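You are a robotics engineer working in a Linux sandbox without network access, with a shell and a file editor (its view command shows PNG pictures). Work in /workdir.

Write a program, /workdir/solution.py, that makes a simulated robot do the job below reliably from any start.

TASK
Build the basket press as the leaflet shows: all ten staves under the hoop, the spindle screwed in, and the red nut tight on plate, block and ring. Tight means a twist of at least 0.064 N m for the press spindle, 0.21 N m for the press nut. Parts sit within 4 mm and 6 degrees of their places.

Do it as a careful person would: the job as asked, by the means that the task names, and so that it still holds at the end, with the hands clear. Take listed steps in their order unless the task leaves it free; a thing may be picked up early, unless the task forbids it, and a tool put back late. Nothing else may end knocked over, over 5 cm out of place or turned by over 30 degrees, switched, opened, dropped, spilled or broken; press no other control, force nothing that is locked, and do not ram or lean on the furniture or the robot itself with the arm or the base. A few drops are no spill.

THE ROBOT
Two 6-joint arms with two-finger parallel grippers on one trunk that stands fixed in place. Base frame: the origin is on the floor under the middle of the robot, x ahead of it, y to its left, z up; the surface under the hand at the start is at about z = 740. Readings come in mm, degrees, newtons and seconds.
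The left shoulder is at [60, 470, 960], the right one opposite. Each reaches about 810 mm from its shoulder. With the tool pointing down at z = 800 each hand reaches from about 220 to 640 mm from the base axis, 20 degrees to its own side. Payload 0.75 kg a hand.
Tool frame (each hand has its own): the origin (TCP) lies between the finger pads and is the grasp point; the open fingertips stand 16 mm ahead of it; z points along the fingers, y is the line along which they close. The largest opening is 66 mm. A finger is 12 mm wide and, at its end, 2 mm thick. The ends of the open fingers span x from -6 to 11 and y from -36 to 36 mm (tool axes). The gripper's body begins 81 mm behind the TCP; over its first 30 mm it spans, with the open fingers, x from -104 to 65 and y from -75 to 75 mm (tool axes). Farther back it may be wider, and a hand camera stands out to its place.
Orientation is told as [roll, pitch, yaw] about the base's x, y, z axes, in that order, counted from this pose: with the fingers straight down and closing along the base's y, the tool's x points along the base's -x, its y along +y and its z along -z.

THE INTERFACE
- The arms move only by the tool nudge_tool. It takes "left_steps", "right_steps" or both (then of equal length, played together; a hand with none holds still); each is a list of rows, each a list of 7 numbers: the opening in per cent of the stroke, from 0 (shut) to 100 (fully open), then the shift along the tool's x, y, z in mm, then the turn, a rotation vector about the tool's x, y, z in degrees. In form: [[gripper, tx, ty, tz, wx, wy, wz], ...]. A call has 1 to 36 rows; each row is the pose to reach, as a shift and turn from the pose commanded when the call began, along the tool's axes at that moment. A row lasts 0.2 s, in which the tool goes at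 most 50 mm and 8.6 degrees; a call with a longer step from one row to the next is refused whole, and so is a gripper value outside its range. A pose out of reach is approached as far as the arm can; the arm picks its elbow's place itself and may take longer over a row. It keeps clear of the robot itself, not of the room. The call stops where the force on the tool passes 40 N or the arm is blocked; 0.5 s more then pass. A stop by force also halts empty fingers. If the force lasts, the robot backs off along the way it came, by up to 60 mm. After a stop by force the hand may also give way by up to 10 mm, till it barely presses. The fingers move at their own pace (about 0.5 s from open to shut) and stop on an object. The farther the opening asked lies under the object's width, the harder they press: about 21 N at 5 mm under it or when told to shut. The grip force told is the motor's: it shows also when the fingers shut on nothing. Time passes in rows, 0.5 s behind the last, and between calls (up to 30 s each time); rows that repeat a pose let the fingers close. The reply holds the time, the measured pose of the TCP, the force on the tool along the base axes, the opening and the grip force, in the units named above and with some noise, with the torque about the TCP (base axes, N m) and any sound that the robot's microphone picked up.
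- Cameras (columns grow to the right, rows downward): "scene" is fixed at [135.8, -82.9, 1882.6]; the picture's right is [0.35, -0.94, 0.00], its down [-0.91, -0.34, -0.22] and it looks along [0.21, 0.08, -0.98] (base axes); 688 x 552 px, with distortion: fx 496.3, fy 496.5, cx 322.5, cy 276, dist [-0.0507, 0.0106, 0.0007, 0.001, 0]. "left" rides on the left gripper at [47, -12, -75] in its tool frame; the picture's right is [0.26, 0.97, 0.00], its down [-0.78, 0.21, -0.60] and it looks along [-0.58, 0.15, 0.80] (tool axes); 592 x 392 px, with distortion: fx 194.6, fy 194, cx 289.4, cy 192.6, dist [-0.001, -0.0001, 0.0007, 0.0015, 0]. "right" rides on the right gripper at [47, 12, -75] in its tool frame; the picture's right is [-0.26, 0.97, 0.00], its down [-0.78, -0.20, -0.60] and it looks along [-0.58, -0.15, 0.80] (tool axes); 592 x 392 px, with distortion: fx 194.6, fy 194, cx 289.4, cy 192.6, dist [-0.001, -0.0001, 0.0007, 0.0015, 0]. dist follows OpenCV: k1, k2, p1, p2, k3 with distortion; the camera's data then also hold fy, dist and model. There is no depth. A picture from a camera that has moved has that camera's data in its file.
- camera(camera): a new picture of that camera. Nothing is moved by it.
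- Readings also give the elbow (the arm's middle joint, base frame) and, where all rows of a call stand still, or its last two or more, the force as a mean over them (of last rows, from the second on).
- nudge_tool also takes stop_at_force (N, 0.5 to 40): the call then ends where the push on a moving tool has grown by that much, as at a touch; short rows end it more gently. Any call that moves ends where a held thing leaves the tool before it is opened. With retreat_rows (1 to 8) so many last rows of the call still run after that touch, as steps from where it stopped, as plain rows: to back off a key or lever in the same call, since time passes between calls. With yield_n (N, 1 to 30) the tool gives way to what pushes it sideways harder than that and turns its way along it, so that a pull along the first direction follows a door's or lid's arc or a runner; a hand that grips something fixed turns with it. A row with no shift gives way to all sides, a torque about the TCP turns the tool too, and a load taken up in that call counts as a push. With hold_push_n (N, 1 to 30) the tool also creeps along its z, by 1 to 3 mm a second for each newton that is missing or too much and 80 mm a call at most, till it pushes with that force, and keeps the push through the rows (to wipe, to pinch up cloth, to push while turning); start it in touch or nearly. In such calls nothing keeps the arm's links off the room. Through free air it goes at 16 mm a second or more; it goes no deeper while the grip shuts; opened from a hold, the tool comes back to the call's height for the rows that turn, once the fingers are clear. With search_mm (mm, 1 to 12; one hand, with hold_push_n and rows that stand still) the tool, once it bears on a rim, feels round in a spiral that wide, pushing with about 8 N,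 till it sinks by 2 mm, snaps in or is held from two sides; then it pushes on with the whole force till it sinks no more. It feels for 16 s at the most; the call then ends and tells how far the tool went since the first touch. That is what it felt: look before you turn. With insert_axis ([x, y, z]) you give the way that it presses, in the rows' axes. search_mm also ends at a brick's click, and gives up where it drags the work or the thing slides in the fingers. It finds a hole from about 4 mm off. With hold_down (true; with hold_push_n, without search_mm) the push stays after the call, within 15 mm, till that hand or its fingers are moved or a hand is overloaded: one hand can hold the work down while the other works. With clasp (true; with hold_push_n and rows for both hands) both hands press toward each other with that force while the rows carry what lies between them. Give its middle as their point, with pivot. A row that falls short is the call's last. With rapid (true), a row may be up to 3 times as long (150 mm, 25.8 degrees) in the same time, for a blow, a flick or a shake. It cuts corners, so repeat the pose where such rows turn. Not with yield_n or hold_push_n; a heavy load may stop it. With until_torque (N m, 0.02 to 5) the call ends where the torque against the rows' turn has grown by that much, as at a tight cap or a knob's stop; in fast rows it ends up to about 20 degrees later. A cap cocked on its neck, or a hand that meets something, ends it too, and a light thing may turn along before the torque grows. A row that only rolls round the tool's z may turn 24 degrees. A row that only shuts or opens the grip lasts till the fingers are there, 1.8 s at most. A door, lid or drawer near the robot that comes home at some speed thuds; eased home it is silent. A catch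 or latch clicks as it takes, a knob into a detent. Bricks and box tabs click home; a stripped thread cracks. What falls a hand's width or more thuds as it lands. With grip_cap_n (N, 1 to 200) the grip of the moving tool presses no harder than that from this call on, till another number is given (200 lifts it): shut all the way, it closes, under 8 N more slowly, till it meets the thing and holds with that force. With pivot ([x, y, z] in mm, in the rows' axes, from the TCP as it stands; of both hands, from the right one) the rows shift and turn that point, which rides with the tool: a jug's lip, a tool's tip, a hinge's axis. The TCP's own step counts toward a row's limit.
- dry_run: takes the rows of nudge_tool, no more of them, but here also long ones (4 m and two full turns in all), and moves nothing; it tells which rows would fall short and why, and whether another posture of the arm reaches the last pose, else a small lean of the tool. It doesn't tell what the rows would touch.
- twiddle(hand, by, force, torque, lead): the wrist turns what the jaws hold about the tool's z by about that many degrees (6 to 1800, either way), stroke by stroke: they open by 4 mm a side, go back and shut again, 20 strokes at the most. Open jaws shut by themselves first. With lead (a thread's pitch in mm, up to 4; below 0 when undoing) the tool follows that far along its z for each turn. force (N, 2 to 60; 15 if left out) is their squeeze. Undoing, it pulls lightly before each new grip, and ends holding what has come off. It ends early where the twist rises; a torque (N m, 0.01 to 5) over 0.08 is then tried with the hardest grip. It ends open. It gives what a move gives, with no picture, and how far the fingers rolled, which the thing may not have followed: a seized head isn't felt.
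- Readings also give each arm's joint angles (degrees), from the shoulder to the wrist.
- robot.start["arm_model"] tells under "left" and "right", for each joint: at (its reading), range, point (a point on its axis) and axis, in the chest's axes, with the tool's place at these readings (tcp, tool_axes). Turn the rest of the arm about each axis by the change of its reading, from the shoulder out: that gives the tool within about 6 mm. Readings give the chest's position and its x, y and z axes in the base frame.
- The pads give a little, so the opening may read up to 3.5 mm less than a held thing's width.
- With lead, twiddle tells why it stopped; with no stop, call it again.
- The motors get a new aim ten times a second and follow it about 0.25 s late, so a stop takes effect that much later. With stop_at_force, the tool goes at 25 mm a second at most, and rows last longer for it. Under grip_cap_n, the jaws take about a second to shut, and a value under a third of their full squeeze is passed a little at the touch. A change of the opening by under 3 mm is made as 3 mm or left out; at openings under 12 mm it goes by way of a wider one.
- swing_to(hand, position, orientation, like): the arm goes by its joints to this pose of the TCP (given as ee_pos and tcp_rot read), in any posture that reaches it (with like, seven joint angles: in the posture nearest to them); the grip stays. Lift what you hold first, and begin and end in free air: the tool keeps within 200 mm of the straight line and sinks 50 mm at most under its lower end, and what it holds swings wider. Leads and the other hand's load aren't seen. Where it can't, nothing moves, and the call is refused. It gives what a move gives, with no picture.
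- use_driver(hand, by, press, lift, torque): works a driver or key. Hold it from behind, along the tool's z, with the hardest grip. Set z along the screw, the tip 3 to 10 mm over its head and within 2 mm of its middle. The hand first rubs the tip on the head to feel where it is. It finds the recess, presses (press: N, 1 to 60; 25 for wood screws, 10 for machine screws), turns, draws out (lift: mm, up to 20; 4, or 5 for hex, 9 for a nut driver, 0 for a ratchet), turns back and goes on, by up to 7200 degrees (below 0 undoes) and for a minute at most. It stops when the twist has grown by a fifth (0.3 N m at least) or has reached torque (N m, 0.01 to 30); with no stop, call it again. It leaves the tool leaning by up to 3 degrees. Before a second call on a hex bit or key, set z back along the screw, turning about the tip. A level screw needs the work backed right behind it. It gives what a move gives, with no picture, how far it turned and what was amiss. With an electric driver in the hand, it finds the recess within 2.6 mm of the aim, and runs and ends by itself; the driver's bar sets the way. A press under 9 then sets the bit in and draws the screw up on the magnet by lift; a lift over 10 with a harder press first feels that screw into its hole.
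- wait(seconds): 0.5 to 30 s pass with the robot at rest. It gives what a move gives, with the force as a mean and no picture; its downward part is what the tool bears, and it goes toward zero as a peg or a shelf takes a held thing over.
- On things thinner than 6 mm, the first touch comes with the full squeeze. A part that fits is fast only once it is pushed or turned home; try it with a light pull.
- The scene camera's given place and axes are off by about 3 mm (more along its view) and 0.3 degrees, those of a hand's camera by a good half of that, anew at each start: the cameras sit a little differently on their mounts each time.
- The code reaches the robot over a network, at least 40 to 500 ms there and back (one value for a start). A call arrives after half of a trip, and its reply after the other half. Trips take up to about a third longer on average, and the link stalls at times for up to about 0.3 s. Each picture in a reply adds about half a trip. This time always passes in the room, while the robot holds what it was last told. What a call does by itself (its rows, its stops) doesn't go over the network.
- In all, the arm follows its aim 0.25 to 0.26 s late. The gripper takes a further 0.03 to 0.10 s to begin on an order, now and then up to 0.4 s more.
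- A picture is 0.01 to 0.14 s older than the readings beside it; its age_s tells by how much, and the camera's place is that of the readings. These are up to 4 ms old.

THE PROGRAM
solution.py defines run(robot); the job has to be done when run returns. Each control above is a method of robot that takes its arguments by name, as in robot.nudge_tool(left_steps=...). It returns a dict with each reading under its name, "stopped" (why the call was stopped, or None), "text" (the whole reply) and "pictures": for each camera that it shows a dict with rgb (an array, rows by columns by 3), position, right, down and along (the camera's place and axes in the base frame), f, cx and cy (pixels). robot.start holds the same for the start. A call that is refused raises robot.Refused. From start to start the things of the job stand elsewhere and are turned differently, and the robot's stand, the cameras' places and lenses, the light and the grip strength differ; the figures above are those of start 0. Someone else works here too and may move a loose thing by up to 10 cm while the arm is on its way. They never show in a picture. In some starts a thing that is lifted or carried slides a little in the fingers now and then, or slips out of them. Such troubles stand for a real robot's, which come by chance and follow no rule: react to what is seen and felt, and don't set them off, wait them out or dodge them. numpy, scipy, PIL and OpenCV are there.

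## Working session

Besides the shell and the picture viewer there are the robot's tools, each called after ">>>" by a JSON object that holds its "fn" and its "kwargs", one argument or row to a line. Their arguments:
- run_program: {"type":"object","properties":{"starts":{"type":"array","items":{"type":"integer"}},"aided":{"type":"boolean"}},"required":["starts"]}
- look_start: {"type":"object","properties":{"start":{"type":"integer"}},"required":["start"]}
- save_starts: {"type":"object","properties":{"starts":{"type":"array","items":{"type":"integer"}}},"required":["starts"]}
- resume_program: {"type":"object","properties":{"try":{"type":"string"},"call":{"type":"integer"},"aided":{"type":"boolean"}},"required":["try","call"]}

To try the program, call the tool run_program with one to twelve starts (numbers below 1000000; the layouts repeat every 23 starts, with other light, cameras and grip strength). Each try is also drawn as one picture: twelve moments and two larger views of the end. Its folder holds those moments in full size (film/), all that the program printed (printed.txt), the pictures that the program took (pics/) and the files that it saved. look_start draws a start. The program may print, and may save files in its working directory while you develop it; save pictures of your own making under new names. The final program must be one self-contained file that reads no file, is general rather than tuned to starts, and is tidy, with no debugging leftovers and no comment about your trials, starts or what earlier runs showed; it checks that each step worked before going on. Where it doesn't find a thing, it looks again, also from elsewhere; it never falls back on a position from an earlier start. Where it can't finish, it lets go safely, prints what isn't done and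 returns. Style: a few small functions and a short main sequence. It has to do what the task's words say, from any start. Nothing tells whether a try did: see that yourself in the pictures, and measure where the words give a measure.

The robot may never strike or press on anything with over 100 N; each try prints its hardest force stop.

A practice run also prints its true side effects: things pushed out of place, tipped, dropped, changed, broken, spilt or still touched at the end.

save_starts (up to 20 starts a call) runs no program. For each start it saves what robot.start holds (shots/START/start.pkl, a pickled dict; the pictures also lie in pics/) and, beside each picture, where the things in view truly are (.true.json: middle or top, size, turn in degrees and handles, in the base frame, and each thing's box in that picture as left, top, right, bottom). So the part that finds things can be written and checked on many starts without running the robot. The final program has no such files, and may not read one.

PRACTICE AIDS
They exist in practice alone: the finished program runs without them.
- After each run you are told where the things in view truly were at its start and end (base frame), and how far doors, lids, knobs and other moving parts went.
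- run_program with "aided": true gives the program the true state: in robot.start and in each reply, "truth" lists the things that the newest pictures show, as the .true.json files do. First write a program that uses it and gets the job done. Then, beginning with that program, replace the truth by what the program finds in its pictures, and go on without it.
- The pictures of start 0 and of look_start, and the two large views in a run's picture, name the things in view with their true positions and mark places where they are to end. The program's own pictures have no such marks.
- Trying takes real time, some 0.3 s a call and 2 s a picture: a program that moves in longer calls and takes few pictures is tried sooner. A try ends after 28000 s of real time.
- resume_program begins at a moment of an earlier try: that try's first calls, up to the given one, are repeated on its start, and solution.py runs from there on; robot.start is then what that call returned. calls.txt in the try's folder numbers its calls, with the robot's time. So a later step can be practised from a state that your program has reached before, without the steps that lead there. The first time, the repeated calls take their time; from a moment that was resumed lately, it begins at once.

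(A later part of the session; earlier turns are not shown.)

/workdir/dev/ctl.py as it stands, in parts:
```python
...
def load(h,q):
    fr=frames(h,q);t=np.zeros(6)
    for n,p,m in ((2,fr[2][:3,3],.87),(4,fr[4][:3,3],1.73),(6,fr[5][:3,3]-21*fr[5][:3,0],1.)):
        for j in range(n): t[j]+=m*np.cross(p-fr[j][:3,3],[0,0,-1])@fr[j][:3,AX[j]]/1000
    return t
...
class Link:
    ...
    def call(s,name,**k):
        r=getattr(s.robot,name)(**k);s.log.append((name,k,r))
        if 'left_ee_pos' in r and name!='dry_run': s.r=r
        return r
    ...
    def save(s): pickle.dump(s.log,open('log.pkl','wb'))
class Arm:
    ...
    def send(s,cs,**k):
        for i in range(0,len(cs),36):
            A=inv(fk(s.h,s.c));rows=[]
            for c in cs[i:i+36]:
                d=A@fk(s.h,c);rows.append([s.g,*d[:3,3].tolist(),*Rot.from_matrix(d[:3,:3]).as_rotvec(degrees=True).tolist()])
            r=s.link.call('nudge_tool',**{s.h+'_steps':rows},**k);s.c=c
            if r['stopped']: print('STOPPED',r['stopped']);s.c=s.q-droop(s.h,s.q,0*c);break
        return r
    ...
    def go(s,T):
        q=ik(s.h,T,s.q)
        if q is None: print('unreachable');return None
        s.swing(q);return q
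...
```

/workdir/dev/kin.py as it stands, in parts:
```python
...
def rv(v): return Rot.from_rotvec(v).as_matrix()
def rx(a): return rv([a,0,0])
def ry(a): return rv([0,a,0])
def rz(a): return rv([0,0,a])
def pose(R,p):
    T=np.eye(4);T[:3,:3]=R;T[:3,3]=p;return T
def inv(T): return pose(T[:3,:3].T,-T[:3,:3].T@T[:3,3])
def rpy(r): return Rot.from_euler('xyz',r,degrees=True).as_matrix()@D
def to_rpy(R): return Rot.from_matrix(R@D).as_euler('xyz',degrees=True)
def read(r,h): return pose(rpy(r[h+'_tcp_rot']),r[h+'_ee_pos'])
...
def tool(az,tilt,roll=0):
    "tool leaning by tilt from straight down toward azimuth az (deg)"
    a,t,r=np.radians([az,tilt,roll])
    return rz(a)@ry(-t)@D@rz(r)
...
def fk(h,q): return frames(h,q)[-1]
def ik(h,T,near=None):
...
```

```bash
cd /workdir && cat > dev/t8.py <<'E'
import pickle,sys
from ctl import *
np.set_printoptions(suppress=True,linewidth=200,precision=3)
log=pickle.load(open('runs/'+sys.argv[1]+'/log.pkl','rb'))
C=None
for i,(n,kw,r) in enumerate(log):
    if n=='swing_to' and kw['hand']=='left': C=pose(rpy(kw['orientation']),kw['position'])
    elif n=='nudge_tool' and 'left_steps' in kw:
        row=kw['left_steps'][-1];C=C@pose(rv(np.radians(row[4:])),row[1:4])
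    else: continue
    if i==2 or 23<=i<=48 or i>=60: print(i,C[:3,3].round(2),to_rpy(C[:3,:3]).round(2),Rot.from_matrix(C[:3,:3]).as_quat().round(4),r['left_ee_pos'],r['left_tcp_rot'],np.round(row[4:],2) if i>2 else '')
print(log[25][2]['text']);print(log[25][2].keys())
E
python3 dev/t8.py 009_start0; sed -n 24,28p runs/009_start0/calls.txt | cut -c1-400
```

```text
2 [562.91  45.81 973.36] [  0.51 -46.98 -40.69] [ 0.317  0.861 -0.135  0.375] [559.5, 48.6, 960.8] [0.0, -45.2, -39.9] 
23 [562.91  45.81 973.36] [  0.51 -46.98 -40.69] [ 0.317  0.861 -0.135  0.375] [561.3, 47.4, 960.6] [0.2, -45.5, -40.2] [0. 0. 0.]
24 [564.02  47.13 973.36] [  0.51 -46.98 -40.54] [ 0.316  0.861 -0.134  0.375] [561.6, 47.8, 960.5] [0.4, -45.5, -40.5] [-0.11  0.   -0.1 ]
25 [565.13  48.45 973.36] [  0.51 -46.98 -40.39] [ 0.315  0.861 -0.134  0.375] [562.9, 49.1, 960.5] [0.5, -45.5, -40.6] [-0.11  0.   -0.1 ]
26 [566.23  49.78 973.36] [  0.51 -46.98 -40.24] [ 0.314  0.862 -0.133  0.376] [564.3, 50.9, 960.2] [0.5, -45.5, -40.5] [-0.11  0.   -0.1 ]
27 [567.33  51.1  973.36] [  0.51 -46.98 -40.09] [ 0.313  0.862 -0.133  0.376] [564.8, 51.3, 960.3] [0.5, -45.5, -40.6] [-0.11  0.   -0.1 ]
28 [568.42  52.43 973.36] [  0.51 -46.98 -39.94] [ 0.312  0.863 -0.132  0.376] [565.9, 52.8, 959.5] [0.6, -45.6, -40.0] [-0.11  0.   -0.1 ]
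29 [569.51  53.77 973.36] [  0.51 -46.98 -39.79] [ 0.31   0.863 -0.132  0.376] [566.4, 53.2, 959.6] [0.6, -45.6, -39.9] [-0.11  0.   -0.1 ]
30 [568.42  52.43 973.36] [  0.51 -46.98 -39.94] [ 0.312  0.863 -0.132  0.376] [566.9, 53.8, 959.7] [0.6, -45.6, -39.8] [ 0.11 -0.    0.1 ]
31 [567.33  51.1  973.36] [  0.51 -46.98 -40.09] [ 0.313  0.862 -0.133  0.376] [567.2, 54.1, 959.7] [0.6, -45.6, -39.7] [ 0.11 -0.    0.1 ]
32 [566.23  49.78 973.36] [  0.51 -46.98 -40.24] [ 0.314  0.862 -0.133  0.376] [566.2, 52.6, 959.5] [0.2, -45.6, -39.9] [ 0.11 -0.    0.1 ]
33 [565.13  48.45 973.36] [  0.51 -46.98 -40.39] [ 0.315  0.861 -0.134  0.375] [565.1, 51.6, 959.5] [0.2, -45.6, -39.8] [ 0.11 -0.    0.1 ]
34 [564.02  47.13 973.36] [  0.51 -46.98 -40.54] [ 0.316  0.861 -0.134  0.375] [563.8, 49.8, 959.6] [0.6, -45.6, -40.6] [ 0.11 -0.    0.1 ]
35 [562.91  45.81 973.36] [  0.51 -46.98 -40.69] [ 0.317  0.861 -0.135  0.375] [562.4, 48.9, 959.0] [0.7, -45.4, -40.7] [ 0.11 -0.    0.1 ]
36 [562.98  45.75 967.62] [  0.5  -46.48 -40.69] [ 0.318  0.862 -0.133  0.371] [562.7, 48.0, 959.4] [0.7, -45.6, -40.6] [0.  0.5 0. ]
37 [563.01  45.73 961.88] [  0.49 -45.98 -40.68] [ 0.318  0.864 -0.132  0.368] [562.4, 47.8, 954.5] [0.6, -45.2, -40.5] [0.  0.5 0. ]
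38 [563.01  45.73 956.14] [  0.49 -45.48 -40.68] [ 0.319  0.865 -0.131  0.364] [561.5, 47.0, 946.9] [0.2, -44.6, -40.4] [0.  0.5 0. ]
39 [562.96  45.77 950.39] [  0.48 -44.98 -40.67] [ 0.32   0.867 -0.129  0.36 ] [561.6, 47.6, 940.8] [0.4, -43.9, -40.5] [0.  0.5 0. ]
40 [562.88  45.84 944.65] [  0.48 -44.48 -40.67] [ 0.32   0.869 -0.128  0.356] [561.8, 48.3, 937.2] [0.6, -43.6, -40.7] [0.  0.5 0. ]
41 [562.76  45.94 938.91] [  0.47 -43.98 -40.66] [ 0.321  0.87  -0.127  0.352] [561.1, 48.5, 930.8] [0.5, -42.9, -40.5] [0.  0.5 0. ]
42 [562.88  45.84 944.65] [  0.48 -44.48 -40.67] [ 0.32   0.869 -0.128  0.356] [561.4, 48.8, 930.7] [0.7, -42.9, -40.6] [-0.  -0.5 -0. ]
43 [562.96  45.77 950.39] [  0.48 -44.98 -40.67] [ 0.32   0.867 -0.129  0.36 ] [562.0, 48.3, 931.7] [0.7, -43.0, -40.6] [-0.  -0.5 -0. ]
44 [563.01  45.73 956.14] [  0.49 -45.48 -40.68] [ 0.319  0.865 -0.131  0.364] [561.8, 48.3, 932.1] [0.7, -42.9, -40.6] [-0.  -0.5 -0. ]
45 [563.01  45.73 961.88] [  0.49 -45.98 -40.68] [ 0.318  0.864 -0.132  0.368] [560.8, 47.4, 932.8] [0.4, -43.0, -40.7] [-0.  -0.5 -0. ]
46 [562.98  45.75 967.62] [  0.5  -46.48 -40.69] [ 0.318  0.862 -0.133  0.371] [561.1, 47.0, 938.0] [0.2, -43.5, -40.5] [-0.  -0.5 -0. ]
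47 [562.91  45.81 973.36] [  0.51 -46.98 -40.69] [ 0.317  0.861 -0.135  0.375] [561.7, 47.0, 943.7] [0.6, -44.1, -40.8] [-0.  -0.5 -0. ]
48 [562.11  46.49 971.07] [  0.5  -46.68 -40.69] [ 0.318  0.862 -0.134  0.373] [561.7, 47.0, 944.1] [0.6, -44.2, -40.8] [0.  0.3 0. ]
60 [563.26  46.22 973.37] [  0.94 -46.97 -41.07] [ 0.319  0.86  -0.133  0.376] [560.7, 47.4, 948.2] [0.6, -44.3, -41.0] [-0.15  0.    0.26]
61 [563.6   46.63 973.37] [  1.37 -46.97 -41.45] [ 0.32   0.86  -0.131  0.377] [561.3, 47.9, 949.1] [1.0, -44.3, -41.4] [-0.15  0.    0.26]
62 [563.95  47.03 973.38] [  1.79 -46.96 -41.82] [ 0.322  0.859 -0.129  0.377] [561.8, 48.4, 949.6] [1.5, -44.4, -41.8] [-0.15  0.    0.26]
63 [564.29  47.44 973.4 ] [  2.22 -46.95 -42.2 ] [ 0.323  0.858 -0.127  0.378] [562.5, 48.6, 950.1] [2.1, -44.5, -42.3] [-0.15  0.    0.26]
64 [564.64  47.85 973.41] [  2.65 -46.94 -42.58] [ 0.324  0.858 -0.125  0.379] [563.2, 49.2, 950.4] [2.5, -44.5, -42.6] [-0.15  0.    0.26]
65 [564.99  48.25 973.43] [  3.08 -46.93 -42.96] [ 0.326  0.857 -0.123  0.379] [564.1, 49.2, 951.4] [3.0, -44.7, -43.0] [-0.15  0.    0.26]
66 [564.64  47.85 973.41] [  2.65 -46.94 -42.58] [ 0.324  0.858 -0.125  0.379] [564.3, 49.5, 951.6] [3.0, -44.8, -42.9] [ 0.15 -0.   -0.26]
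67 [564.29  47.44 973.4 ] [  2.22 -46.95 -42.2 ] [ 0.323  0.858 -0.127  0.378] [563.2, 49.1, 951.5] [2.3, -44.7, -42.2] [ 0.15 -0.   -0.26]
68 [563.95  47.03 973.38] [  1.79 -46.96 -41.82] [ 0.322  0.859 -0.129  0.377] [563.1, 49.0, 951.7] [2.3, -44.7, -42.2] [ 0.15 -0.   -0.26]
69 [563.6   46.63 973.37] [  1.37 -46.97 -41.45] [ 0.32   0.86  -0.131  0.377] [562.4, 48.5, 951.8] [1.6, -44.7, -41.7] [ 0.15 -0.   -0.26]
70 [563.26  46.22 973.37] [  0.94 -46.97 -41.07] [ 0.319  0.86  -0.133  0.376] [561.8, 47.8, 952.1] [0.9, -44.7, -41.1] [ 0.15 -0.   -0.26]
71 [562.91  45.81 973.36] [  0.51 -46.98 -40.69] [ 0.317  0.861 -0.135  0.375] [561.9, 47.8, 952.4] [0.9, -44.7, -41.1] [ 0.15 -0.   -0.26]
72 [562.37  46.28 972.6 ] [  0.5  -46.68 -40.69] [ 0.318  0.862 -0.134  0.373] [562.0, 47.7, 952.7] [0.9, -44.8, -41.1] [ 0.   0.3 -0. ]
73 [561.82  46.75 971.84] [  0.5  -46.38 -40.68] [ 0.318  0.863 -0.133  0.371] [560.3, 48.3, 950.4] [0.6, -44.2, -40.8] [ 0.   0.3 -0. ]
74 [561.27  47.22 971.09] [  0.5  -46.08 -40.68] [ 0.318  0.864 -0.132  0.368] [560.4, 48.2, 950.8] [0.6, -44.2, -40.8] [ 0.   0.3 -0. ]
75 [560.72  47.69 970.34] [  0.49 -45.78 -40.68] [ 0.319  0.864 -0.132  0.366] [558.6, 48.8, 949.5] [0.3, -43.6, -40.6] [0.  0.3 0. ]
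76 [560.16  48.16 969.59] [  0.49 -45.48 -40.67] [ 0.319  0.865 -0.131  0.364] [558.6, 49.0, 949.6] [0.5, -43.5, -40.7] [ 0.   0.3 -0. ]
77 [559.6   48.64 968.84] [  0.49 -45.18 -40.67] [ 0.319  0.866 -0.13   0.361] [558.6, 49.1, 949.8] [0.5, -43.5, -40.7] [0.  0.3 0. ]
78 [560.16  48.16 969.59] [  0.49 -45.48 -40.67] [ 0.319  0.865 -0.131  0.364] [558.5, 49.2, 950.0] [0.5, -43.4, -40.7] [-0.  -0.3 -0. ]
79 [560.72  47.69 970.34] [  0.49 -45.78 -40.68] [ 0.319  0.864 -0.132  0.366] [558.6, 49.2, 950.7] [0.4, -43.5, -40.6] [-0.  -0.3  0. ]
80 [561.27  47.22 971.09] [  0.5  -46.08 -40.68] [ 0.318  0.864 -0.132  0.368] [559.5, 49.0, 951.7] [0.8, -43.8, -41.0] [-0.  -0.3 -0. ]
81 [561.82  46.75 971.84] [  0.5  -46.38 -40.68] [ 0.318  0.863 -0.133  0.371] [560.5, 47.2, 953.5] [0.4, -44.6, -40.8] [-0.  -0.3  0. ]
82 [562.37  46.28 972.6 ] [  0.5  -46.68 -40.69] [ 0.318  0.862 -0.134  0.373] [560.5, 47.3, 953.5] [0.4, -44.6, -40.8] [-0.  -0.3  0. ]
83 [562.91  45.81 973.36] [  0.51 -46.98 -40.69] [ 0.317  0.861 -0.135  0.375] [560.5, 47.0, 953.9] [0.3, -44.7, -40.7] [-0.  -0.3  0. ]
time: 37.0
left_ee_pos: [562.9, 49.1, 960.5]
left_tcp_rot: [0.5, -45.5, -40.6]
left_contact_force: [-0.7, 1.0, -0.5]
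left_wrist_torque: [-0.01, 0.02, -0.02]
left_gripper_width: 66.0
left_finger_force: 0.1
left_joint angles: [39.9, 35.2, 0.0, 68.4, 0.0, 31.0, -0.5]
left_elbow: [230.0, 328.1, 1170.8]
right_ee_pos: [330.1, -251.9, 1000.7]
right_tcp_rot: [0.0, -0.4, -0.1]
right_contact_force: [1.9, 0.1, 0.7]
right_wrist_torque: [-0.03, 0.04, -0.03]
right_gripper_width: 66.0
right_finger_force: 0.1
right_joint angles: [39.1, -1.4, 0.0, 103.1, -0.3, 78.0, 39.2]
right_elbow: [99.9, -437.1, 1260.9]
left joints allow a turn about the tool's z of: [170.0, -170.0]
chest position: [0.1, 0.1, 960.1]
chest axes: [[1.0, 0.0, 0.0], [0.0, 1.0, 0.0], [0.0, 0.0, 1.0]]
dict_keys(['stopped', 'text', 'time', 'left_ee_pos', 'left_tcp_rot', 'left_contact_force', 'left_wrist_torque', 'left_gripper_width', 'left_finger_force', 'left_joint angles', 'left_elbow', 'right_ee_pos', 'right_tcp_rot', 'right_contact_force', 'right_wrist_torque', 'right_gripper_width', 'right_finger_force', 'right_joint angles', 'right_elbow', "left joints allow a turn about the tool's z of", 'chest position', 'chest axes', 'pictures'])
24 35.4 s nudge_tool
25 37.0 s nudge_tool
26 38.6 s nudge_tool
27 40.1 s nudge_tool
28 41.6 s nudge_tool
```

```bash
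cd /workdir && cat > solution.py <<'E'
import sys;sys.path.insert(0,'/workdir/dev')
from ctl import *
def run(robot):
    b=Link(robot);L=Arm(b,'left');R=Arm(b,'right')
    R.go(pose(tool(0,0),[330,-250,1000]))
    T=pose(tool(-40,45),[560,50,960]);q=L.go(T)
    n=lambda *r:b.call('nudge_tool',left_steps=[[100,*r]])
    for i in range(25): n(0,0,0,0,0,.1)
    for i in range(10): n(0,0,0,0,0,-.77)
    for i in range(30): n(0,.3,0,0,0,0)
    for i in range(15): n(0,-1.7,0,0,0,0)
    for i in range(20): n(0,0,0,0,.15,0)
    b.save()
E
cat > dev/t7.py <<'E'
import pickle,sys
from ctl import *
np.set_printoptions(suppress=True,linewidth=200,precision=3,formatter={'float':lambda x:'%5.2f'%x})
log=pickle.load(open('runs/'+sys.argv[1]+'/log.pkl','rb'))
class K: pass
k=K();A=Arm(k,'left');C=None;c=None;q0=None
for i,(n,kw,r) in enumerate(log):
    if n=='swing_to' and kw['hand']=='left': C=pose(rpy(kw['orientation']),kw['position'])
    elif n=='nudge_tool' and 'left_steps' in kw:
        row=kw['left_steps'][-1];C=C@pose(rv(np.radians(row[4:])),row[1:4])
    elif C is None: continue
    k.r=r;q=A.q;c=ik('left',C,q)
    if q0 is None: q0=q
    print(i,np.degrees(q-q0),np.degrees(q-c))
E
```

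```text
(no output)
```

>>> {"fn": "run_program", "kwargs": {
  "starts": [0]
}}

```text
start 0: the program ran to its end; ended at 99 s after 102 calls; force stops 0; side effects: none; picture: runs/010_start0/film.png
truly, at the start (base frame, mm): oak stave middle [404.0, 340.0, 800.0], turned -91.0 degrees; oak stave middle [404.0, 298.0, 800.0], turned -91.0 degrees; oak stave middle [403.0, 256.0, 800.0], turned -91.0 degrees; oak stave middle [403.0, 214.0, 800.0], turned -91.0 degrees; oak stave middle [402.0, 172.0, 800.0], turned -91.0 degrees; oak stave middle [484.0, 340.0, 800.0], turned -91.0 degrees; oak stave middle [484.0, 298.0, 800.0], turned -91.0 degrees; oak stave middle [483.0, 256.0, 800.0], turned -91.0 degrees; oak stave middle [483.0, 214.0, 800.0], turned -91.0 degrees; oak stave middle [482.0, 172.0, 800.0], turned -91.0 degrees; basket hoop middle [598.0, -126.0, 749.0], turned -75.0 degrees; press plate middle [739.0, -366.0, 784.0], turned -80.0 degrees; pressure block middle [306.0, -347.0, 751.0], turned -99.0 degrees; thrust ring middle [333.0, -151.0, 745.0], turned -152.0 degrees; press spindle middle [482.0, -315.0, 819.0], turned -93.0 degrees; press nut middle [407.0, 50.0, 753.0], turned 139.0 degrees
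truly, at the end (base frame, mm): oak stave middle [404.0, 340.0, 800.0], turned -91.0 degrees; oak stave middle [404.0, 298.0, 800.0], turned -91.0 degrees; oak stave middle [403.0, 256.0, 800.0], turned -91.0 degrees; oak stave middle [403.0, 214.0, 800.0], turned -91.0 degrees; oak stave middle [402.0, 172.0, 800.0], turned -91.0 degrees; oak stave middle [484.0, 340.0, 800.0], turned -91.0 degrees; oak stave middle [484.0, 298.0, 800.0], turned -91.0 degrees; oak stave middle [483.0, 256.0, 800.0], turned -91.0 degrees; oak stave middle [483.0, 214.0, 800.0], turned -91.0 degrees; oak stave middle [482.0, 172.0, 800.0], turned -91.0 degrees; basket hoop middle [598.0, -126.0, 749.0], turned -75.0 degrees; press plate middle [739.0, -366.0, 784.0], turned -80.0 degrees; pressure block middle [306.0, -347.0, 751.0], turned -99.0 degrees; thrust ring middle [333.0, -151.0, 745.0], turned -152.0 degrees; press spindle middle [482.0, -315.0, 819.0], turned -93.0 degrees; press nut middle [407.0, 50.0, 753.0], turned 139.0 degrees
```

```bash
cd /workdir && python3 dev/t7.py 010_start0
```

```text
2 [ 0.00  0.00  0.00  0.00  0.00  0.00] [-0.02  0.38  0.91  0.11  0.49 -0.63]
3 [ 0.01  0.05 -0.09  0.00 -0.01  0.12] [-0.02  0.43  0.82  0.11  0.48 -0.61]
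4 [ 0.01  0.05 -0.12  0.00 -0.01  0.12] [-0.02  0.43  0.80  0.11  0.48 -0.71]
5 [ 0.02  0.15 -0.42 -0.03  0.09  0.68] [-0.00  0.53  0.50  0.08  0.58 -0.25]
6 [ 0.01  0.18 -0.49 -0.00  0.11  0.70] [-0.02  0.56  0.42  0.11  0.60 -0.33]
7 [ 0.01  0.21 -0.55 -0.00  0.15  0.70] [-0.02  0.59  0.37  0.11  0.64 -0.43]
8 [ 0.01  0.23 -0.57 -0.03  0.13  1.30] [-0.01  0.61  0.35  0.08  0.62  0.07]
9 [ 0.01  0.24 -0.60 -0.03  0.19  1.30] [-0.01  0.62  0.32  0.08  0.68 -0.03]
10 [ 0.01  0.25 -0.60 -0.09  0.19  1.33] [-0.01  0.63  0.31  0.02  0.68 -0.11]
11 [ 0.02  0.25 -0.61 -0.09  0.18  1.33] [-0.01  0.63  0.30  0.02  0.67 -0.20]
12 [ 0.01  0.28 -0.66 -0.09  0.21  1.33] [-0.01  0.66  0.25  0.02  0.70 -0.31]
13 [ 0.01  0.29 -0.66 -0.09  0.20  1.33] [-0.01  0.67  0.25  0.02  0.70 -0.41]
14 [ 0.01  0.31 -0.65 -0.21  0.13  2.01] [-0.01  0.69  0.26 -0.10  0.62  0.18]
15 [ 0.01  0.34 -0.72 -0.21  0.18  2.01] [-0.01  0.72  0.19 -0.10  0.67  0.08]
16 [ 0.01  0.35 -0.74 -0.21  0.18  2.01] [-0.01  0.73  0.17 -0.10  0.67 -0.03]
17 [ 0.01  0.38 -0.78 -0.21  0.20  2.01] [-0.01  0.76  0.13 -0.10  0.70 -0.13]
18 [ 0.02  0.37 -0.74 -0.27  0.17  2.04] [-0.01  0.75  0.18 -0.16  0.66 -0.20]
19 [ 0.02  0.40 -0.80  0.11  0.19  2.01] [ 0.00  0.78  0.12  0.22  0.68 -0.32]
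20 [ 0.02  0.41 -0.80  0.23  0.18  1.91] [-0.00  0.79  0.12  0.34  0.67 -0.52]
21 [ 0.02  0.42 -0.51 -0.20 -0.53  2.82] [ 0.00  0.80  0.41 -0.08 -0.04  0.28]
22 [ 0.02  0.42 -0.50 -0.19 -0.40  2.82] [-0.00  0.80  0.42 -0.08  0.10  0.19]
23 [ 0.03  0.44 -0.50 -0.19 -0.39  2.82] [ 0.00  0.82  0.41 -0.08  0.10  0.09]
24 [ 0.00  0.43 -0.48 -0.19 -0.28  2.78] [-0.02  0.81  0.43 -0.08  0.21 -0.05]
25 [ 0.00  0.44 -0.48 -0.19 -0.29  2.78] [-0.02  0.82  0.43 -0.08  0.21 -0.15]
26 [ 0.01  0.45 -0.53  0.40 -0.31  2.60] [-0.01  0.83  0.39  0.51  0.18 -0.43]
27 [ 0.02  0.46 -0.51  0.40 -0.31  2.60] [-0.01  0.84  0.40  0.51  0.18 -0.53]
28 [ 0.02  0.46 -0.48 -0.60 -0.29  2.99] [-0.00  0.84  0.43 -0.49  0.20  0.63]
29 [ 0.02  0.47 -0.48 -0.51 -0.29  2.20] [-0.01  0.85  0.43 -0.40  0.20  0.61]
30 [ 0.03  0.45 -0.40 -0.42 -0.42  1.50] [ 0.00  0.83  0.51 -0.30  0.08  0.68]
31 [ 0.03  0.47 -0.46 -0.08 -0.38  0.34] [ 0.01  0.85  0.46  0.03  0.11  0.29]
32 [ 0.03  0.45 -0.41 -0.29 -0.41 -0.18] [ 0.01  0.83  0.50 -0.18  0.08  0.54]
33 [ 0.02  0.48 -0.43 -0.49 -0.34 -0.86] [ 0.00  0.86  0.48 -0.38  0.16  0.63]
34 [ 0.02  0.50 -0.47 -0.40 -0.28 -1.81] [-0.00  0.88  0.45 -0.29  0.21  0.45]
35 [ 0.02  0.51 -0.47 -0.17 -0.29 -2.80] [-0.00  0.89  0.44 -0.05  0.20  0.23]
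36 [ 0.02  0.50 -0.47  0.11 -0.28 -3.97] [-0.00  0.88  0.44  0.22  0.22 -0.17]
37 [ 0.02  0.52 -0.47  0.11 -0.30 -4.67] [ 0.00  0.90  0.44  0.22  0.19 -0.11]
38 [ 0.02  0.53 -0.49  0.20 -0.30 -4.71] [-0.04  0.91  0.42  0.36  0.20 -0.21]
39 [ 0.02  0.53 -0.48  0.20 -0.31 -4.71] [-0.07  0.92  0.41  0.41  0.20 -0.27]
40 [ 0.01  0.53 -0.47  0.20 -0.30 -4.71] [-0.11  0.91  0.42  0.45  0.21 -0.34]
41 [ 0.02  0.51 -0.42  0.20 -0.33 -4.71] [-0.14  0.90  0.46  0.50  0.18 -0.40]
42 [ 0.02  0.55 -0.50  0.20 -0.30 -4.71] [-0.17  0.94  0.37  0.55  0.22 -0.46]
43 [ 0.02  0.55 -0.50  0.20 -0.30 -4.71] [-0.20  0.95  0.36  0.60  0.23 -0.53]
44 [ 0.09  0.56 -0.50 -0.01 -0.31 -4.41] [-0.17  0.96  0.35  0.43  0.23 -0.29]
45 [ 0.10  0.56 -0.49 -0.01 -0.31 -4.44] [-0.19  0.96  0.35  0.48  0.23 -0.39]
46 [ 0.16  0.55 -0.45 -0.10 -0.34 -4.30] [-0.17  0.95  0.39  0.44  0.21 -0.31]
47 [ 0.19  0.55 -0.47 -0.13 -0.30 -4.31] [-0.16  0.96  0.36  0.46  0.25 -0.38]
48 [ 0.25  0.54 -0.44 -0.21 -0.34 -4.20] [-0.14  0.95  0.38  0.43  0.22 -0.34]
49 [ 0.26  0.54 -0.43 -0.21 -0.34 -4.20] [-0.16  0.95  0.39  0.48  0.22 -0.40]
50 [ 0.27  0.55 -0.43 -0.27 -0.34 -4.17] [-0.19  0.96  0.38  0.46  0.22 -0.44]
51 [ 0.32  0.57 -0.44 -0.31 -0.35 -4.00] [-0.17  0.99  0.36  0.48  0.22 -0.33]
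52 [ 0.35  0.56 -0.43 -0.39 -0.35 -3.99] [-0.17  0.98  0.36  0.44  0.23 -0.39]
53 [ 0.36  0.57 -0.41 -0.39 -0.42 -3.99] [-0.20  0.99  0.37  0.49  0.16 -0.45]
54 [ 0.36  0.57 -0.42 -0.39 -0.42 -3.99] [-0.23  1.00  0.35  0.54  0.17 -0.51]
55 [ 0.42  0.58 -0.44 -0.48 -0.42 -3.88] [-0.21  1.01  0.33  0.49  0.17 -0.47]
56 [ 0.44  0.58 -0.43 -0.48 -0.42 -3.87] [-0.22  1.01  0.33  0.54  0.17 -0.52]
57 [ 0.50  0.54 -0.39 -0.60 -0.40 -3.70] [-0.19  0.97  0.36  0.47  0.20 -0.41]
58 [ 0.51  0.55 -0.40 -0.60 -0.40 -3.70] [-0.22  0.98  0.34  0.52  0.20 -0.48]
59 [ 0.52  0.55 -0.39 -0.60 -0.40 -3.69] [-0.24  0.99  0.35  0.57  0.21 -0.54]
60 [ 0.52  0.56 -0.39 -0.60 -0.41 -3.69] [-0.28  0.99  0.34  0.61  0.21 -0.60]
61 [ 0.60  0.58 -0.34 -0.72 -0.46 -3.51] [-0.23  1.02  0.38  0.54  0.16 -0.49]
62 [ 0.61  0.58 -0.34 -0.78 -0.46 -3.48] [-0.25  1.02  0.37  0.53  0.17 -0.52]
63 [ 0.69  0.53 -0.33 -0.81 -0.43 -3.39] [-0.21  0.98  0.38  0.55  0.20 -0.50]
64 [ 0.76  0.55 -0.37 -0.93 -0.40 -3.21] [-0.16  1.00  0.33  0.48  0.23 -0.38]
65 [ 0.79  0.56 -0.39 -0.99 -0.41 -3.18] [-0.17  1.01  0.30  0.47  0.23 -0.41]
66 [ 0.79  0.57 -0.39 -0.99 -0.41 -3.18] [-0.20  1.02  0.30  0.52  0.23 -0.48]
67 [ 0.86  0.56 -0.36 -1.07 -0.45 -3.07] [-0.16  1.01  0.32  0.48  0.20 -0.43]
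68 [ 0.85  0.55 -0.37 -0.98 -0.40 -3.16] [ 0.01  0.99  0.35  0.30  0.22 -0.16]
69 [ 0.77  0.53 -0.33 -0.79 -0.40 -3.46] [ 0.12  0.96  0.43  0.22  0.20 -0.09]
70 [ 0.53  0.59 -0.37 -0.49 -0.39 -3.88] [ 0.08  1.01  0.44  0.25  0.18 -0.14]
71 [ 0.47  0.59 -0.37 -0.33 -0.39 -4.02] [ 0.20  0.99  0.48  0.13  0.15  0.08]
72 [ 0.19  0.58 -0.37  0.01 -0.38 -4.51] [ 0.11  0.97  0.53  0.20  0.12 -0.05]
73 [ 0.09  0.59 -0.39  0.22 -0.39 -4.79] [ 0.20  0.96  0.56  0.14  0.08  0.04]
74 [-0.23  0.56 -0.35  0.61 -0.37 -5.28] [ 0.07  0.91  0.65  0.26  0.07 -0.09]
75 [-0.33  0.57 -0.37  0.80 -0.37 -5.50] [ 0.16  0.90  0.69  0.18  0.02  0.05]
76 [-0.49  0.58 -0.39  1.00 -0.37 -5.79] [ 0.19  0.88  0.73  0.11 -0.02  0.12]
77 [-0.72  0.58 -0.38  1.29 -0.38 -6.20] [ 0.15  0.87  0.80  0.13 -0.06  0.07]
78 [-0.89  0.60 -0.45  1.53 -0.32 -6.59] [ 0.17  0.86  0.79  0.10 -0.05  0.03]
79 [-1.06  0.61 -0.46  1.81 -0.32 -6.97] [ 0.19  0.84  0.84  0.12 -0.10  0.01]
80 [-1.29  0.65 -0.52  2.19 -0.33 -7.38] [ 0.14  0.86  0.85  0.24 -0.15 -0.04]
81 [-1.42  0.63 -0.53  2.39 -0.21 -7.61] [ 0.21  0.81  0.90  0.17 -0.08  0.08]
82 [-1.72  0.65 -0.58  2.71 -0.08 -8.07] [ 0.09  0.80  0.92  0.23  0.00 -0.03]
83 [-1.73  0.65 -0.72  2.72  0.02 -8.08] [ 0.07  0.75  0.97  0.29 -0.17 -0.10]
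84 [-1.73  0.65 -0.73  2.72 -0.02 -8.08] [ 0.07  0.68  1.13  0.36 -0.47 -0.15]
85 [-1.74  0.68 -0.82  2.72  0.07 -8.08] [ 0.05  0.65  1.23  0.42 -0.65 -0.21]
86 [-1.77  0.64 -1.38  2.73  0.89 -8.14] [ 0.01  0.55  0.86  0.49 -0.10 -0.33]
87 [-1.79  0.68 -1.44  2.79  0.91 -8.17] [-0.01  0.53  0.97  0.61 -0.35 -0.42]
88 [-1.78  0.66 -1.70  2.32  1.50 -8.11] [ 0.00  0.44  0.90  0.19 -0.03 -0.41]
89 [-1.77  0.68 -1.74  2.29  1.53 -8.10] [-0.01  0.40  1.05  0.22 -0.27 -0.45]
90 [-1.78  0.70 -1.79  2.29  1.58 -8.10] [-0.01  0.35  1.18  0.27 -0.49 -0.50]
91 [-1.78  0.90 -2.48  1.99  2.62 -7.30] [-0.02  0.49  0.68  0.02  0.28  0.24]
92 [-1.78  0.94 -2.57  1.98  2.72 -7.34] [-0.03  0.45  0.77  0.07  0.11  0.15]
93 [-1.76  0.94 -2.59  1.92  2.72 -7.31] [-0.02  0.39  0.95  0.06 -0.16  0.13]
94 [-1.77  1.02 -2.62  1.92  2.78 -7.31] [-0.03  0.40  1.10  0.11 -0.37  0.08]
95 [-1.78  1.07 -2.81  1.92  2.90 -7.31] [-0.04  0.39  1.11  0.16 -0.52  0.03]
96 [-1.76  1.20 -3.18  1.33  3.50 -7.17] [-0.03  0.45  0.93 -0.38 -0.20  0.12]
97 [-1.76  1.21 -3.19  1.30  3.49 -7.11] [-0.04  0.39  1.11 -0.36 -0.47  0.14]
98 [-1.75  1.35 -3.77  1.32  4.53 -7.10] [-0.03  0.46  0.73 -0.29  0.29  0.10]
99 [-1.75  1.36 -3.82  1.32  4.58 -7.10] [-0.04  0.40  0.87 -0.24  0.07  0.05]
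100 [-1.74  1.39 -3.88  1.32  4.61 -7.10] [-0.04  0.36  1.01 -0.19 -0.18  0.01]
101 [-1.75  1.39 -3.89  1.32  4.61 -7.10] [-0.05  0.28  1.20 -0.15 -0.45 -0.04]
102 [-1.77  1.68 -4.70  1.32  5.68 -7.08] [-0.08  0.50  0.59 -0.10  0.35 -0.07]
```

```bash
cd /workdir && cat > dev/t9.py <<'E'
import pickle,sys,itertools
from ctl import *
np.set_printoptions(suppress=True,linewidth=200,precision=3)
class K: pass
def load_(run,lim=999):
    log=pickle.load(open('runs/'+run+'/log.pkl','rb'));k=K();A=Arm(k,'left');C=None;out=[]
    for i,(n,kw,r) in enumerate(log[:lim]):
        if n=='swing_to' and kw['hand']=='left': C=pose(rpy(kw['orientation']),kw['position'])
        elif n=='nudge_tool' and 'left_steps' in kw:
            row=kw['left_steps'][-1];C=C@pose(rv(np.radians(row[4:])),row[1:4])
        else: continue
        k.r=r;out.append((C,A.q))
    return out
data=[load_('008_start0',53),load_('009_start0'),load_('010_start0')]
def orth(M): u,_,v=np.linalg.svd(M);return u@v
def rnd(x,s): return np.round(x/s)*s
cands={'none':lambda R:R}
for nm,P,Q in (('R',np.eye(3),np.eye(3)),('RD',np.eye(3),D),('RX',np.eye(3),rx(np.pi)),('RZ',np.eye(3),rz(np.pi)),('RZ90',np.eye(3),rz(np.pi/2)),('RZ-90',np.eye(3),rz(-np.pi/2)),('Ry',np.eye(3),ry(np.pi/2)),('Ry-',np.eye(3),ry(-np.pi/2))):
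    for s in (.005,.01,.02,np.radians(.5),np.radians(1)):
        cands[f'{nm} rotvec {s:.4f}']=lambda R,s=s,Q=Q:rv(rnd(Rot.from_matrix(R@Q).as_rotvec(),s))@Q.T
        cands[f'{nm} quat {s:.4f}']=lambda R,s=s,Q=Q:Rot.from_quat(rnd(Rot.from_matrix(R@Q).as_quat(),s)).as_matrix()@Q.T
        for o in ('xyz','zyx','ZYZ','ZXZ','yxz','zxy'):
            cands[f'{nm} {o} {s:.4f}']=lambda R,s=s,Q=Q,o=o:Rot.from_euler(o,rnd(Rot.from_matrix(R@Q).as_euler(o),s)).as_matrix()@Q.T
def gs(R,a,b,s):
    u=rnd(R[:,a],s);u/=np.linalg.norm(u);v=rnd(R[:,b],s);v-=u*(u@v);v/=np.linalg.norm(v);M=np.zeros((3,3));M[:,a]=u;M[:,b]=v;c=3-a-b;M[:,c]=np.cross(M[:,(c+1)%3],M[:,(c+2)%3]);return M
for s in (.005,.01,.02):
    cands[f'mat {s}']=lambda R,s=s:orth(rnd(R,s))
    for a,b in itertools.permutations(range(3),2): cands[f'gs{a}{b} {s}']=lambda R,s=s,a=a,b=b:gs(R,a,b,s)
res=[]
for nm,f in cands.items():
    E=[];S=[]
    for d in data:
        q=np.array([x[1] for x in d]);c=np.array([ik('left',pose(f(C[:3,:3]),C[:3,3]),qq) for C,qq in d])
        dq=np.degrees(np.diff(q,axis=0));E.append(np.degrees(q-c)[1:]);S.append(np.sign(dq)*(np.abs(dq)>.12))
    E=np.vstack(E);S=np.vstack(S)
    sd=[np.sqrt(np.mean([E[S[:,j]==s,j].var() for s in (1,-1)])) for j in range(6)]
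    res.append((np.hypot(sd[3],sd[5]),nm,np.round(sd,3),[np.round([E[S[:,j]==s,j].mean() for s in (1,-1)],2) for j in range(6)]))
res.sort(key=lambda r:r[0])
for r in res[:6]: print(r)
E
python3 dev/t9.py 2>&1 | tail -8
```

```text
(np.float64(0.4268640405642246), 'none', array([0.067, 0.118, 0.27 , 0.275, 0.255, 0.327]), [array([-0.09,  0.14]), array([0.47, 2.19]), array([0.2 , 0.74]), array([ 0.06, -0.  ]), array([0.17, 0.28]), array([0.03, 0.03])])
(np.float64(0.4448616604082177), 'RZ90 rotvec 0.0050', array([0.072, 0.121, 0.282, 0.29 , 0.275, 0.338]), [array([-0.1 ,  0.16]), array([0.46, 2.2 ]), array([0.2 , 0.74]), array([-0.02, -0.04]), array([0.16, 0.3 ]), array([0.1 , 0.14])])
(np.float64(0.45857237119357364), 'Ry zyx 0.0050', array([0.065, 0.12 , 0.293, 0.295, 0.28 , 0.351]), [array([-0.1 ,  0.17]), array([0.48, 2.18]), array([0.23, 0.73]), array([-0.06, -0.02]), array([0.17, 0.24]), array([0.04, 0.1 ])])
(np.float64(0.45878128354440434), 'RZ rotvec 0.0050', array([0.069, 0.116, 0.272, 0.307, 0.26 , 0.341]), [array([-0.09,  0.16]), array([0.45, 2.19]), array([0.21, 0.75]), array([ 0.03, -0.03]), array([0.15, 0.26]), array([0.04, 0.04])])
(np.float64(0.4594680096636681), 'mat 0.005', array([0.07 , 0.127, 0.269, 0.299, 0.278, 0.349]), [array([-0.07,  0.15]), array([0.47, 2.19]), array([0.19, 0.72]), array([ 0.05, -0.01]), array([0.21, 0.31]), array([0.04, 0.07])])
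(np.float64(0.4637895329334312), 'Ry yxz 0.0050', array([0.076, 0.123, 0.286, 0.298, 0.305, 0.355]), [array([-0.1 ,  0.16]), array([0.45, 2.19]), array([0.2 , 0.74]), array([0.02, 0.02]), array([0.17, 0.26]), array([0.06, 0.1 ])])
```

```bash
cd /workdir && cat > dev/t10.py <<'E'
exec(open('dev/t9.py').read().split('def orth')[0])
import warnings;warnings.filterwarnings('ignore')
data=data[1:]
Cs=np.array([C for d in data for C,q in d[1:]]);E0=[];S=[];Ji=[]
for d in data:
    q=np.array([x[1] for x in d]);c=np.array([ik('left',C,qq) for C,qq in d]);dq=np.degrees(np.diff(q,axis=0))
    E0.append(np.degrees(q-c)[1:]);S.append(np.sign(dq)*(np.abs(dq)>.1));Ji+=[np.linalg.inv(jac('left',x))[:,3:] for x in c[1:]]
E0=np.vstack(E0);S=np.vstack(S);Ji=np.array(Ji);R0=Rot.from_matrix(Cs[:,:3,:3])
band=np.array([.18,.9,.45,.22,.33,.2]);mid=np.array([0,1.33,.45,0,.3,0.])
def score(Rq,Rn):
    w=np.degrees((Rq*Rn.inv()).as_rotvec());E=E0-np.einsum('nij,nj->ni',Ji,w)-mid;tot=0
    for j in (3,4,5):
        m=S[:,j]!=0;off=np.mean(E[m,j]+S[m,j]*band[j]);e=E[:,j]-off
        r=np.where(m,e+S[:,j]*band[j],np.maximum(np.abs(e)-band[j],0));tot+=(r**2).sum()
    return tot
rnd=lambda x,s:np.round(x/s)*s
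print('none',score(R0,R0))
rng=np.random.default_rng(0);res=[]
G=Rot.create_group('O')
def orth(M): u,_,v=np.linalg.svd(M);return u@v
for gi,Q in enumerate(G):
  fam={}
  for s in (.01,np.radians(.5),np.radians(1),.02):
    fam[f'rotvec {s:.4f}']=lambda R,s=s:Rot.from_rotvec(rnd(R.as_rotvec(),s))
    for o in ('xyz','zyx'): fam[f'{o} {s:.4f}']=lambda R,s=s,o=o:Rot.from_euler(o,rnd(R.as_euler(o),s))
  if gi in range(24):
    for s in (.005,.01): fam[f'quat {s}']=lambda R,s=s:Rot.from_quat(rnd(R.as_quat(),s))
  if gi==0:
    for s in (.01,.02): fam[f'mat {s}']=lambda R,s=s:Rot.from_matrix(orth(rnd(R.as_matrix(),s)))
  for nm,f in fam.items():
    best=(1e9,)
    for k in range(60):
        o=rng.uniform(-.5,.5,3);Rn=Rot.from_rotvec(o,degrees=True)*R0;best=min(best,(score(f(Rn*Q)*Q.inv(),Rn),tuple(o.round(2))))
    res.append((best,gi,nm,Q.as_rotvec(degrees=True).round()))
res.sort(key=lambda r:r[0][0])
for r in res[:8]: print(r)
E
time python3 dev/t10.py 2>&1 | tail -9
```

```text
none 39.47974378508289
((np.float64(38.775039155094305), (np.float64(-0.02), np.float64(-0.16), np.float64(-0.35))), 0, 'mat 0.01', array([180.,   0.,   0.]))
((np.float64(41.44578764016817), (np.float64(-0.33), np.float64(0.42), np.float64(-0.38))), 18, 'rotvec 0.0087', array([  0., 127., 127.]))
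((np.float64(41.48421780603327), (np.float64(-0.18), np.float64(-0.16), np.float64(0.36))), 8, 'rotvec 0.0087', array([-69.,  69.,  69.]))
((np.float64(42.16023678996231), (np.float64(-0.23), np.float64(-0.28), np.float64(0.35))), 0, 'zyx 0.0087', array([180.,   0.,   0.]))
((np.float64(42.22576915144295), (np.float64(-0.22), np.float64(0.08), np.float64(0.23))), 20, 'rotvec 0.0087', array([127.,   0., 127.]))
((np.float64(42.34378660188043), (np.float64(0.11), np.float64(-0.48), np.float64(-0.49))), 5, 'rotvec 0.0087', array([ 69., -69.,  69.]))
((np.float64(42.91326665589176), (np.float64(-0.46), np.float64(0.44), np.float64(0.44))), 9, 'rotvec 0.0087', array([-69.,  69., -69.]))
((np.float64(43.13035250020633), (np.float64(-0.06), np.float64(0.27), np.float64(0.0))), 0, 'zyx 0.0100', array([180.,   0.,   0.]))
real	0m25.509s
user	0m25.509s
sys	0m0.123s
```

```bash
cd /workdir && cat > solution.py <<'E'
import sys;sys.path.insert(0,'/workdir/dev')
from ctl import *
def run(robot):
    b=Link(robot);L=Arm(b,'left');R=Arm(b,'right')
    R.go(pose(tool(0,0),[330,-250,1000]))
    T=pose(tool(-40,45),[560,50,960]);q=L.go(T);C=fk('left',L.c);d=np.radians([.8,3,2,2,2,2])
    def visit(T,a=1):
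        c=ik('left',T,L.c);L.send([c-a*d,c-a*d,c-.5*a*d,c])
    for a in (1,1,1.3,1.6,.8,1): visit(C,a)
    for ax in (2,1,0):
        for i in range(22): visit(C@pose(rv(np.eye(3)[ax]*np.radians(.12*(i+1))),[0,0,0]))
    b.save()
E
cat > dev/t11.py <<'E'
import pickle,sys
from ctl import *
np.set_printoptions(suppress=True,linewidth=200,precision=3,formatter={'float':lambda x:'%5.2f'%x})
log=pickle.load(open('runs/'+sys.argv[1]+'/log.pkl','rb'))
class K: pass
k=K();A=Arm(k,'left');C=None;c=None;q0=None
for i,(n,kw,r) in enumerate(log):
    if n=='swing_to' and kw['hand']=='left': C=pose(rpy(kw['orientation']),kw['position']);continue
    elif n=='nudge_tool' and 'left_steps' in kw:
        row=kw['left_steps'][-1];C=C@pose(rv(np.radians(row[4:])),row[1:4])
    else: continue
    k.r=r;q=A.q;c=ik('left',C,q);T=fk('left',q)
    if q0 is None: q0=q;T0=T;C0=C
    print(i,np.degrees(q-c),Rot.from_matrix((inv(C0)@C)[:3,:3]).as_rotvec(degrees=True),Rot.from_matrix((inv(T0)@T)[:3,:3]).as_rotvec(degrees=True),(T-T0)[:3,3])
E
```

```text
(no output)
```

>>> {"fn": "run_program", "kwargs": {
  "starts": [0]
}}

```text
start 0: the program crashed; ended at 5 s after 3 calls; force stops 0; side effects: none; picture: runs/011_start0/film.png
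truly, at the start (base frame, mm): oak stave middle [404.0, 340.0, 800.0], turned -91.0 degrees; oak stave middle [404.0, 298.0, 800.0], turned -91.0 degrees; oak stave middle [403.0, 256.0, 800.0], turned -91.0 degrees; oak stave middle [403.0, 214.0, 800.0], turned -91.0 degrees; oak stave middle [402.0, 172.0, 800.0], turned -91.0 degrees; oak stave middle [484.0, 340.0, 800.0], turned -91.0 degrees; oak stave middle [484.0, 298.0, 800.0], turned -91.0 degrees; oak stave middle [483.0, 256.0, 800.0], turned -91.0 degrees; oak stave middle [483.0, 214.0, 800.0], turned -91.0 degrees; oak stave middle [482.0, 172.0, 800.0], turned -91.0 degrees; basket hoop middle [598.0, -126.0, 749.0], turned -75.0 degrees; press plate middle [739.0, -366.0, 784.0], turned -80.0 degrees; pressure block middle [306.0, -347.0, 751.0], turned -99.0 degrees; thrust ring middle [333.0, -151.0, 745.0], turned -152.0 degrees; press spindle middle [482.0, -315.0, 819.0], turned -93.0 degrees; press nut middle [407.0, 50.0, 753.0], turned 139.0 degrees
truly, at the end (base frame, mm): oak stave middle [404.0, 340.0, 800.0], turned -91.0 degrees; oak stave middle [404.0, 298.0, 800.0], turned -91.0 degrees; oak stave middle [403.0, 256.0, 800.0], turned -91.0 degrees; oak stave middle [403.0, 214.0, 800.0], turned -91.0 degrees; oak stave middle [402.0, 172.0, 800.0], turned -91.0 degrees; oak stave middle [484.0, 340.0, 800.0], turned -91.0 degrees; oak stave middle [484.0, 298.0, 800.0], turned -91.0 degrees; oak stave middle [483.0, 256.0, 800.0], turned -91.0 degrees; oak stave middle [483.0, 214.0, 800.0], turned -91.0 degrees; oak stave middle [482.0, 172.0, 800.0], turned -91.0 degrees; basket hoop middle [598.0, -126.0, 749.0], turned -75.0 degrees; press plate middle [739.0, -366.0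, 784.0], turned -80.0 degrees; pressure block middle [306.0, -347.0, 751.0], turned -99.0 degrees; thrust ring middle [333.0, -151.0, 745.0], turned -152.0 degrees; press spindle middle [482.0, -315.0, 819.0], turned -93.0 degrees; press nut middle [407.0, 50.0, 753.0], turned 139.0 degrees
Traceback (most recent call last):
  File "solution.py", line 9, in run
    for a in (1,1,1.3,1.6,.8,1): visit(C,a)
                                 ~~~~~^^^^^
  File "solution.py", line 8, in visit
    c=ik('left',T,L.c);L.send([c-a*d,c-a*d,c-.5*a*d,c])
                       ~~~~~~^^^^^^^^^^^^^^^^^^^^^^^^^^
  File "/workdir/dev/ctl.py", line 43, in send
    r=s.link.call('nudge_tool',**{s.h+'_steps':rows},**k);s.c=c
  File "/workdir/dev/ctl.py", line 18, in call
    r=getattr(s.robot,name)(**k);s.log.append((name,k,r))
Refused: row 1 steps farther than a row can; nothing moved
```

```bash
cd /workdir && python3 dev/t11.py 011_start0
```

```text
Traceback (most recent call last):
  File "/workdir/dev/t11.py", line 4, in <module>
    log=pickle.load(open('runs/'+sys.argv[1]+'/log.pkl','rb'))
                    ~~~~^^^^^^^^^^^^^^^^^^^^^^^^^^^^^^^^^^^^^
FileNotFoundError: [Errno 2] No such file or directory: 'runs/011_start0/log.pkl'
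```

```bash
cd /workdir && sed -i 's/L.send(\[c-a\*d,c-a\*d,c-.5\*a\*d,c\])/L.send([c-.5*a*d,c-a*d,c-a*d,c-.6*a*d,c-.3*a*d,c])/; s/(1,1,1.3,1.6,.8,1)/(1,1,1.2,1.3,.8,1)/' solution.py
```

```text
(no output)
```

>>> {"fn": "run_program", "kwargs": {
  "starts": [0]
}}

```text
start 0: the program ran to its end; ended at 147 s after 74 calls; force stops 0; side effects: none; picture: runs/012_start0/film.png
truly, at the start (base frame, mm): oak stave middle [404.0, 340.0, 800.0], turned -91.0 degrees; oak stave middle [404.0, 298.0, 800.0], turned -91.0 degrees; oak stave middle [403.0, 256.0, 800.0], turned -91.0 degrees; oak stave middle [403.0, 214.0, 800.0], turned -91.0 degrees; oak stave middle [402.0, 172.0, 800.0], turned -91.0 degrees; oak stave middle [484.0, 340.0, 800.0], turned -91.0 degrees; oak stave middle [484.0, 298.0, 800.0], turned -91.0 degrees; oak stave middle [483.0, 256.0, 800.0], turned -91.0 degrees; oak stave middle [483.0, 214.0, 800.0], turned -91.0 degrees; oak stave middle [482.0, 172.0, 800.0], turned -91.0 degrees; basket hoop middle [598.0, -126.0, 749.0], turned -75.0 degrees; press plate middle [739.0, -366.0, 784.0], turned -80.0 degrees; pressure block middle [306.0, -347.0, 751.0], turned -99.0 degrees; thrust ring middle [333.0, -151.0, 745.0], turned -152.0 degrees; press spindle middle [482.0, -315.0, 819.0], turned -93.0 degrees; press nut middle [407.0, 50.0, 753.0], turned 139.0 degrees
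truly, at the end (base frame, mm): oak stave middle [404.0, 340.0, 800.0], turned -91.0 degrees; oak stave middle [404.0, 298.0, 800.0], turned -91.0 degrees; oak stave middle [403.0, 256.0, 800.0], turned -91.0 degrees; oak stave middle [403.0, 214.0, 800.0], turned -91.0 degrees; oak stave middle [402.0, 172.0, 800.0], turned -91.0 degrees; oak stave middle [484.0, 340.0, 800.0], turned -91.0 degrees; oak stave middle [484.0, 298.0, 800.0], turned -91.0 degrees; oak stave middle [483.0, 256.0, 800.0], turned -91.0 degrees; oak stave middle [483.0, 214.0, 800.0], turned -91.0 degrees; oak stave middle [482.0, 172.0, 800.0], turned -91.0 degrees; basket hoop middle [598.0, -126.0, 749.0], turned -75.0 degrees; press plate middle [739.0, -366.0, 784.0], turned -80.0 degrees; pressure block middle [306.0, -347.0, 751.0], turned -99.0 degrees; thrust ring middle [333.0, -151.0, 745.0], turned -152.0 degrees; press spindle middle [482.0, -315.0, 819.0], turned -93.0 degrees; press nut middle [407.0, 50.0, 753.0], turned 139.0 degrees
```

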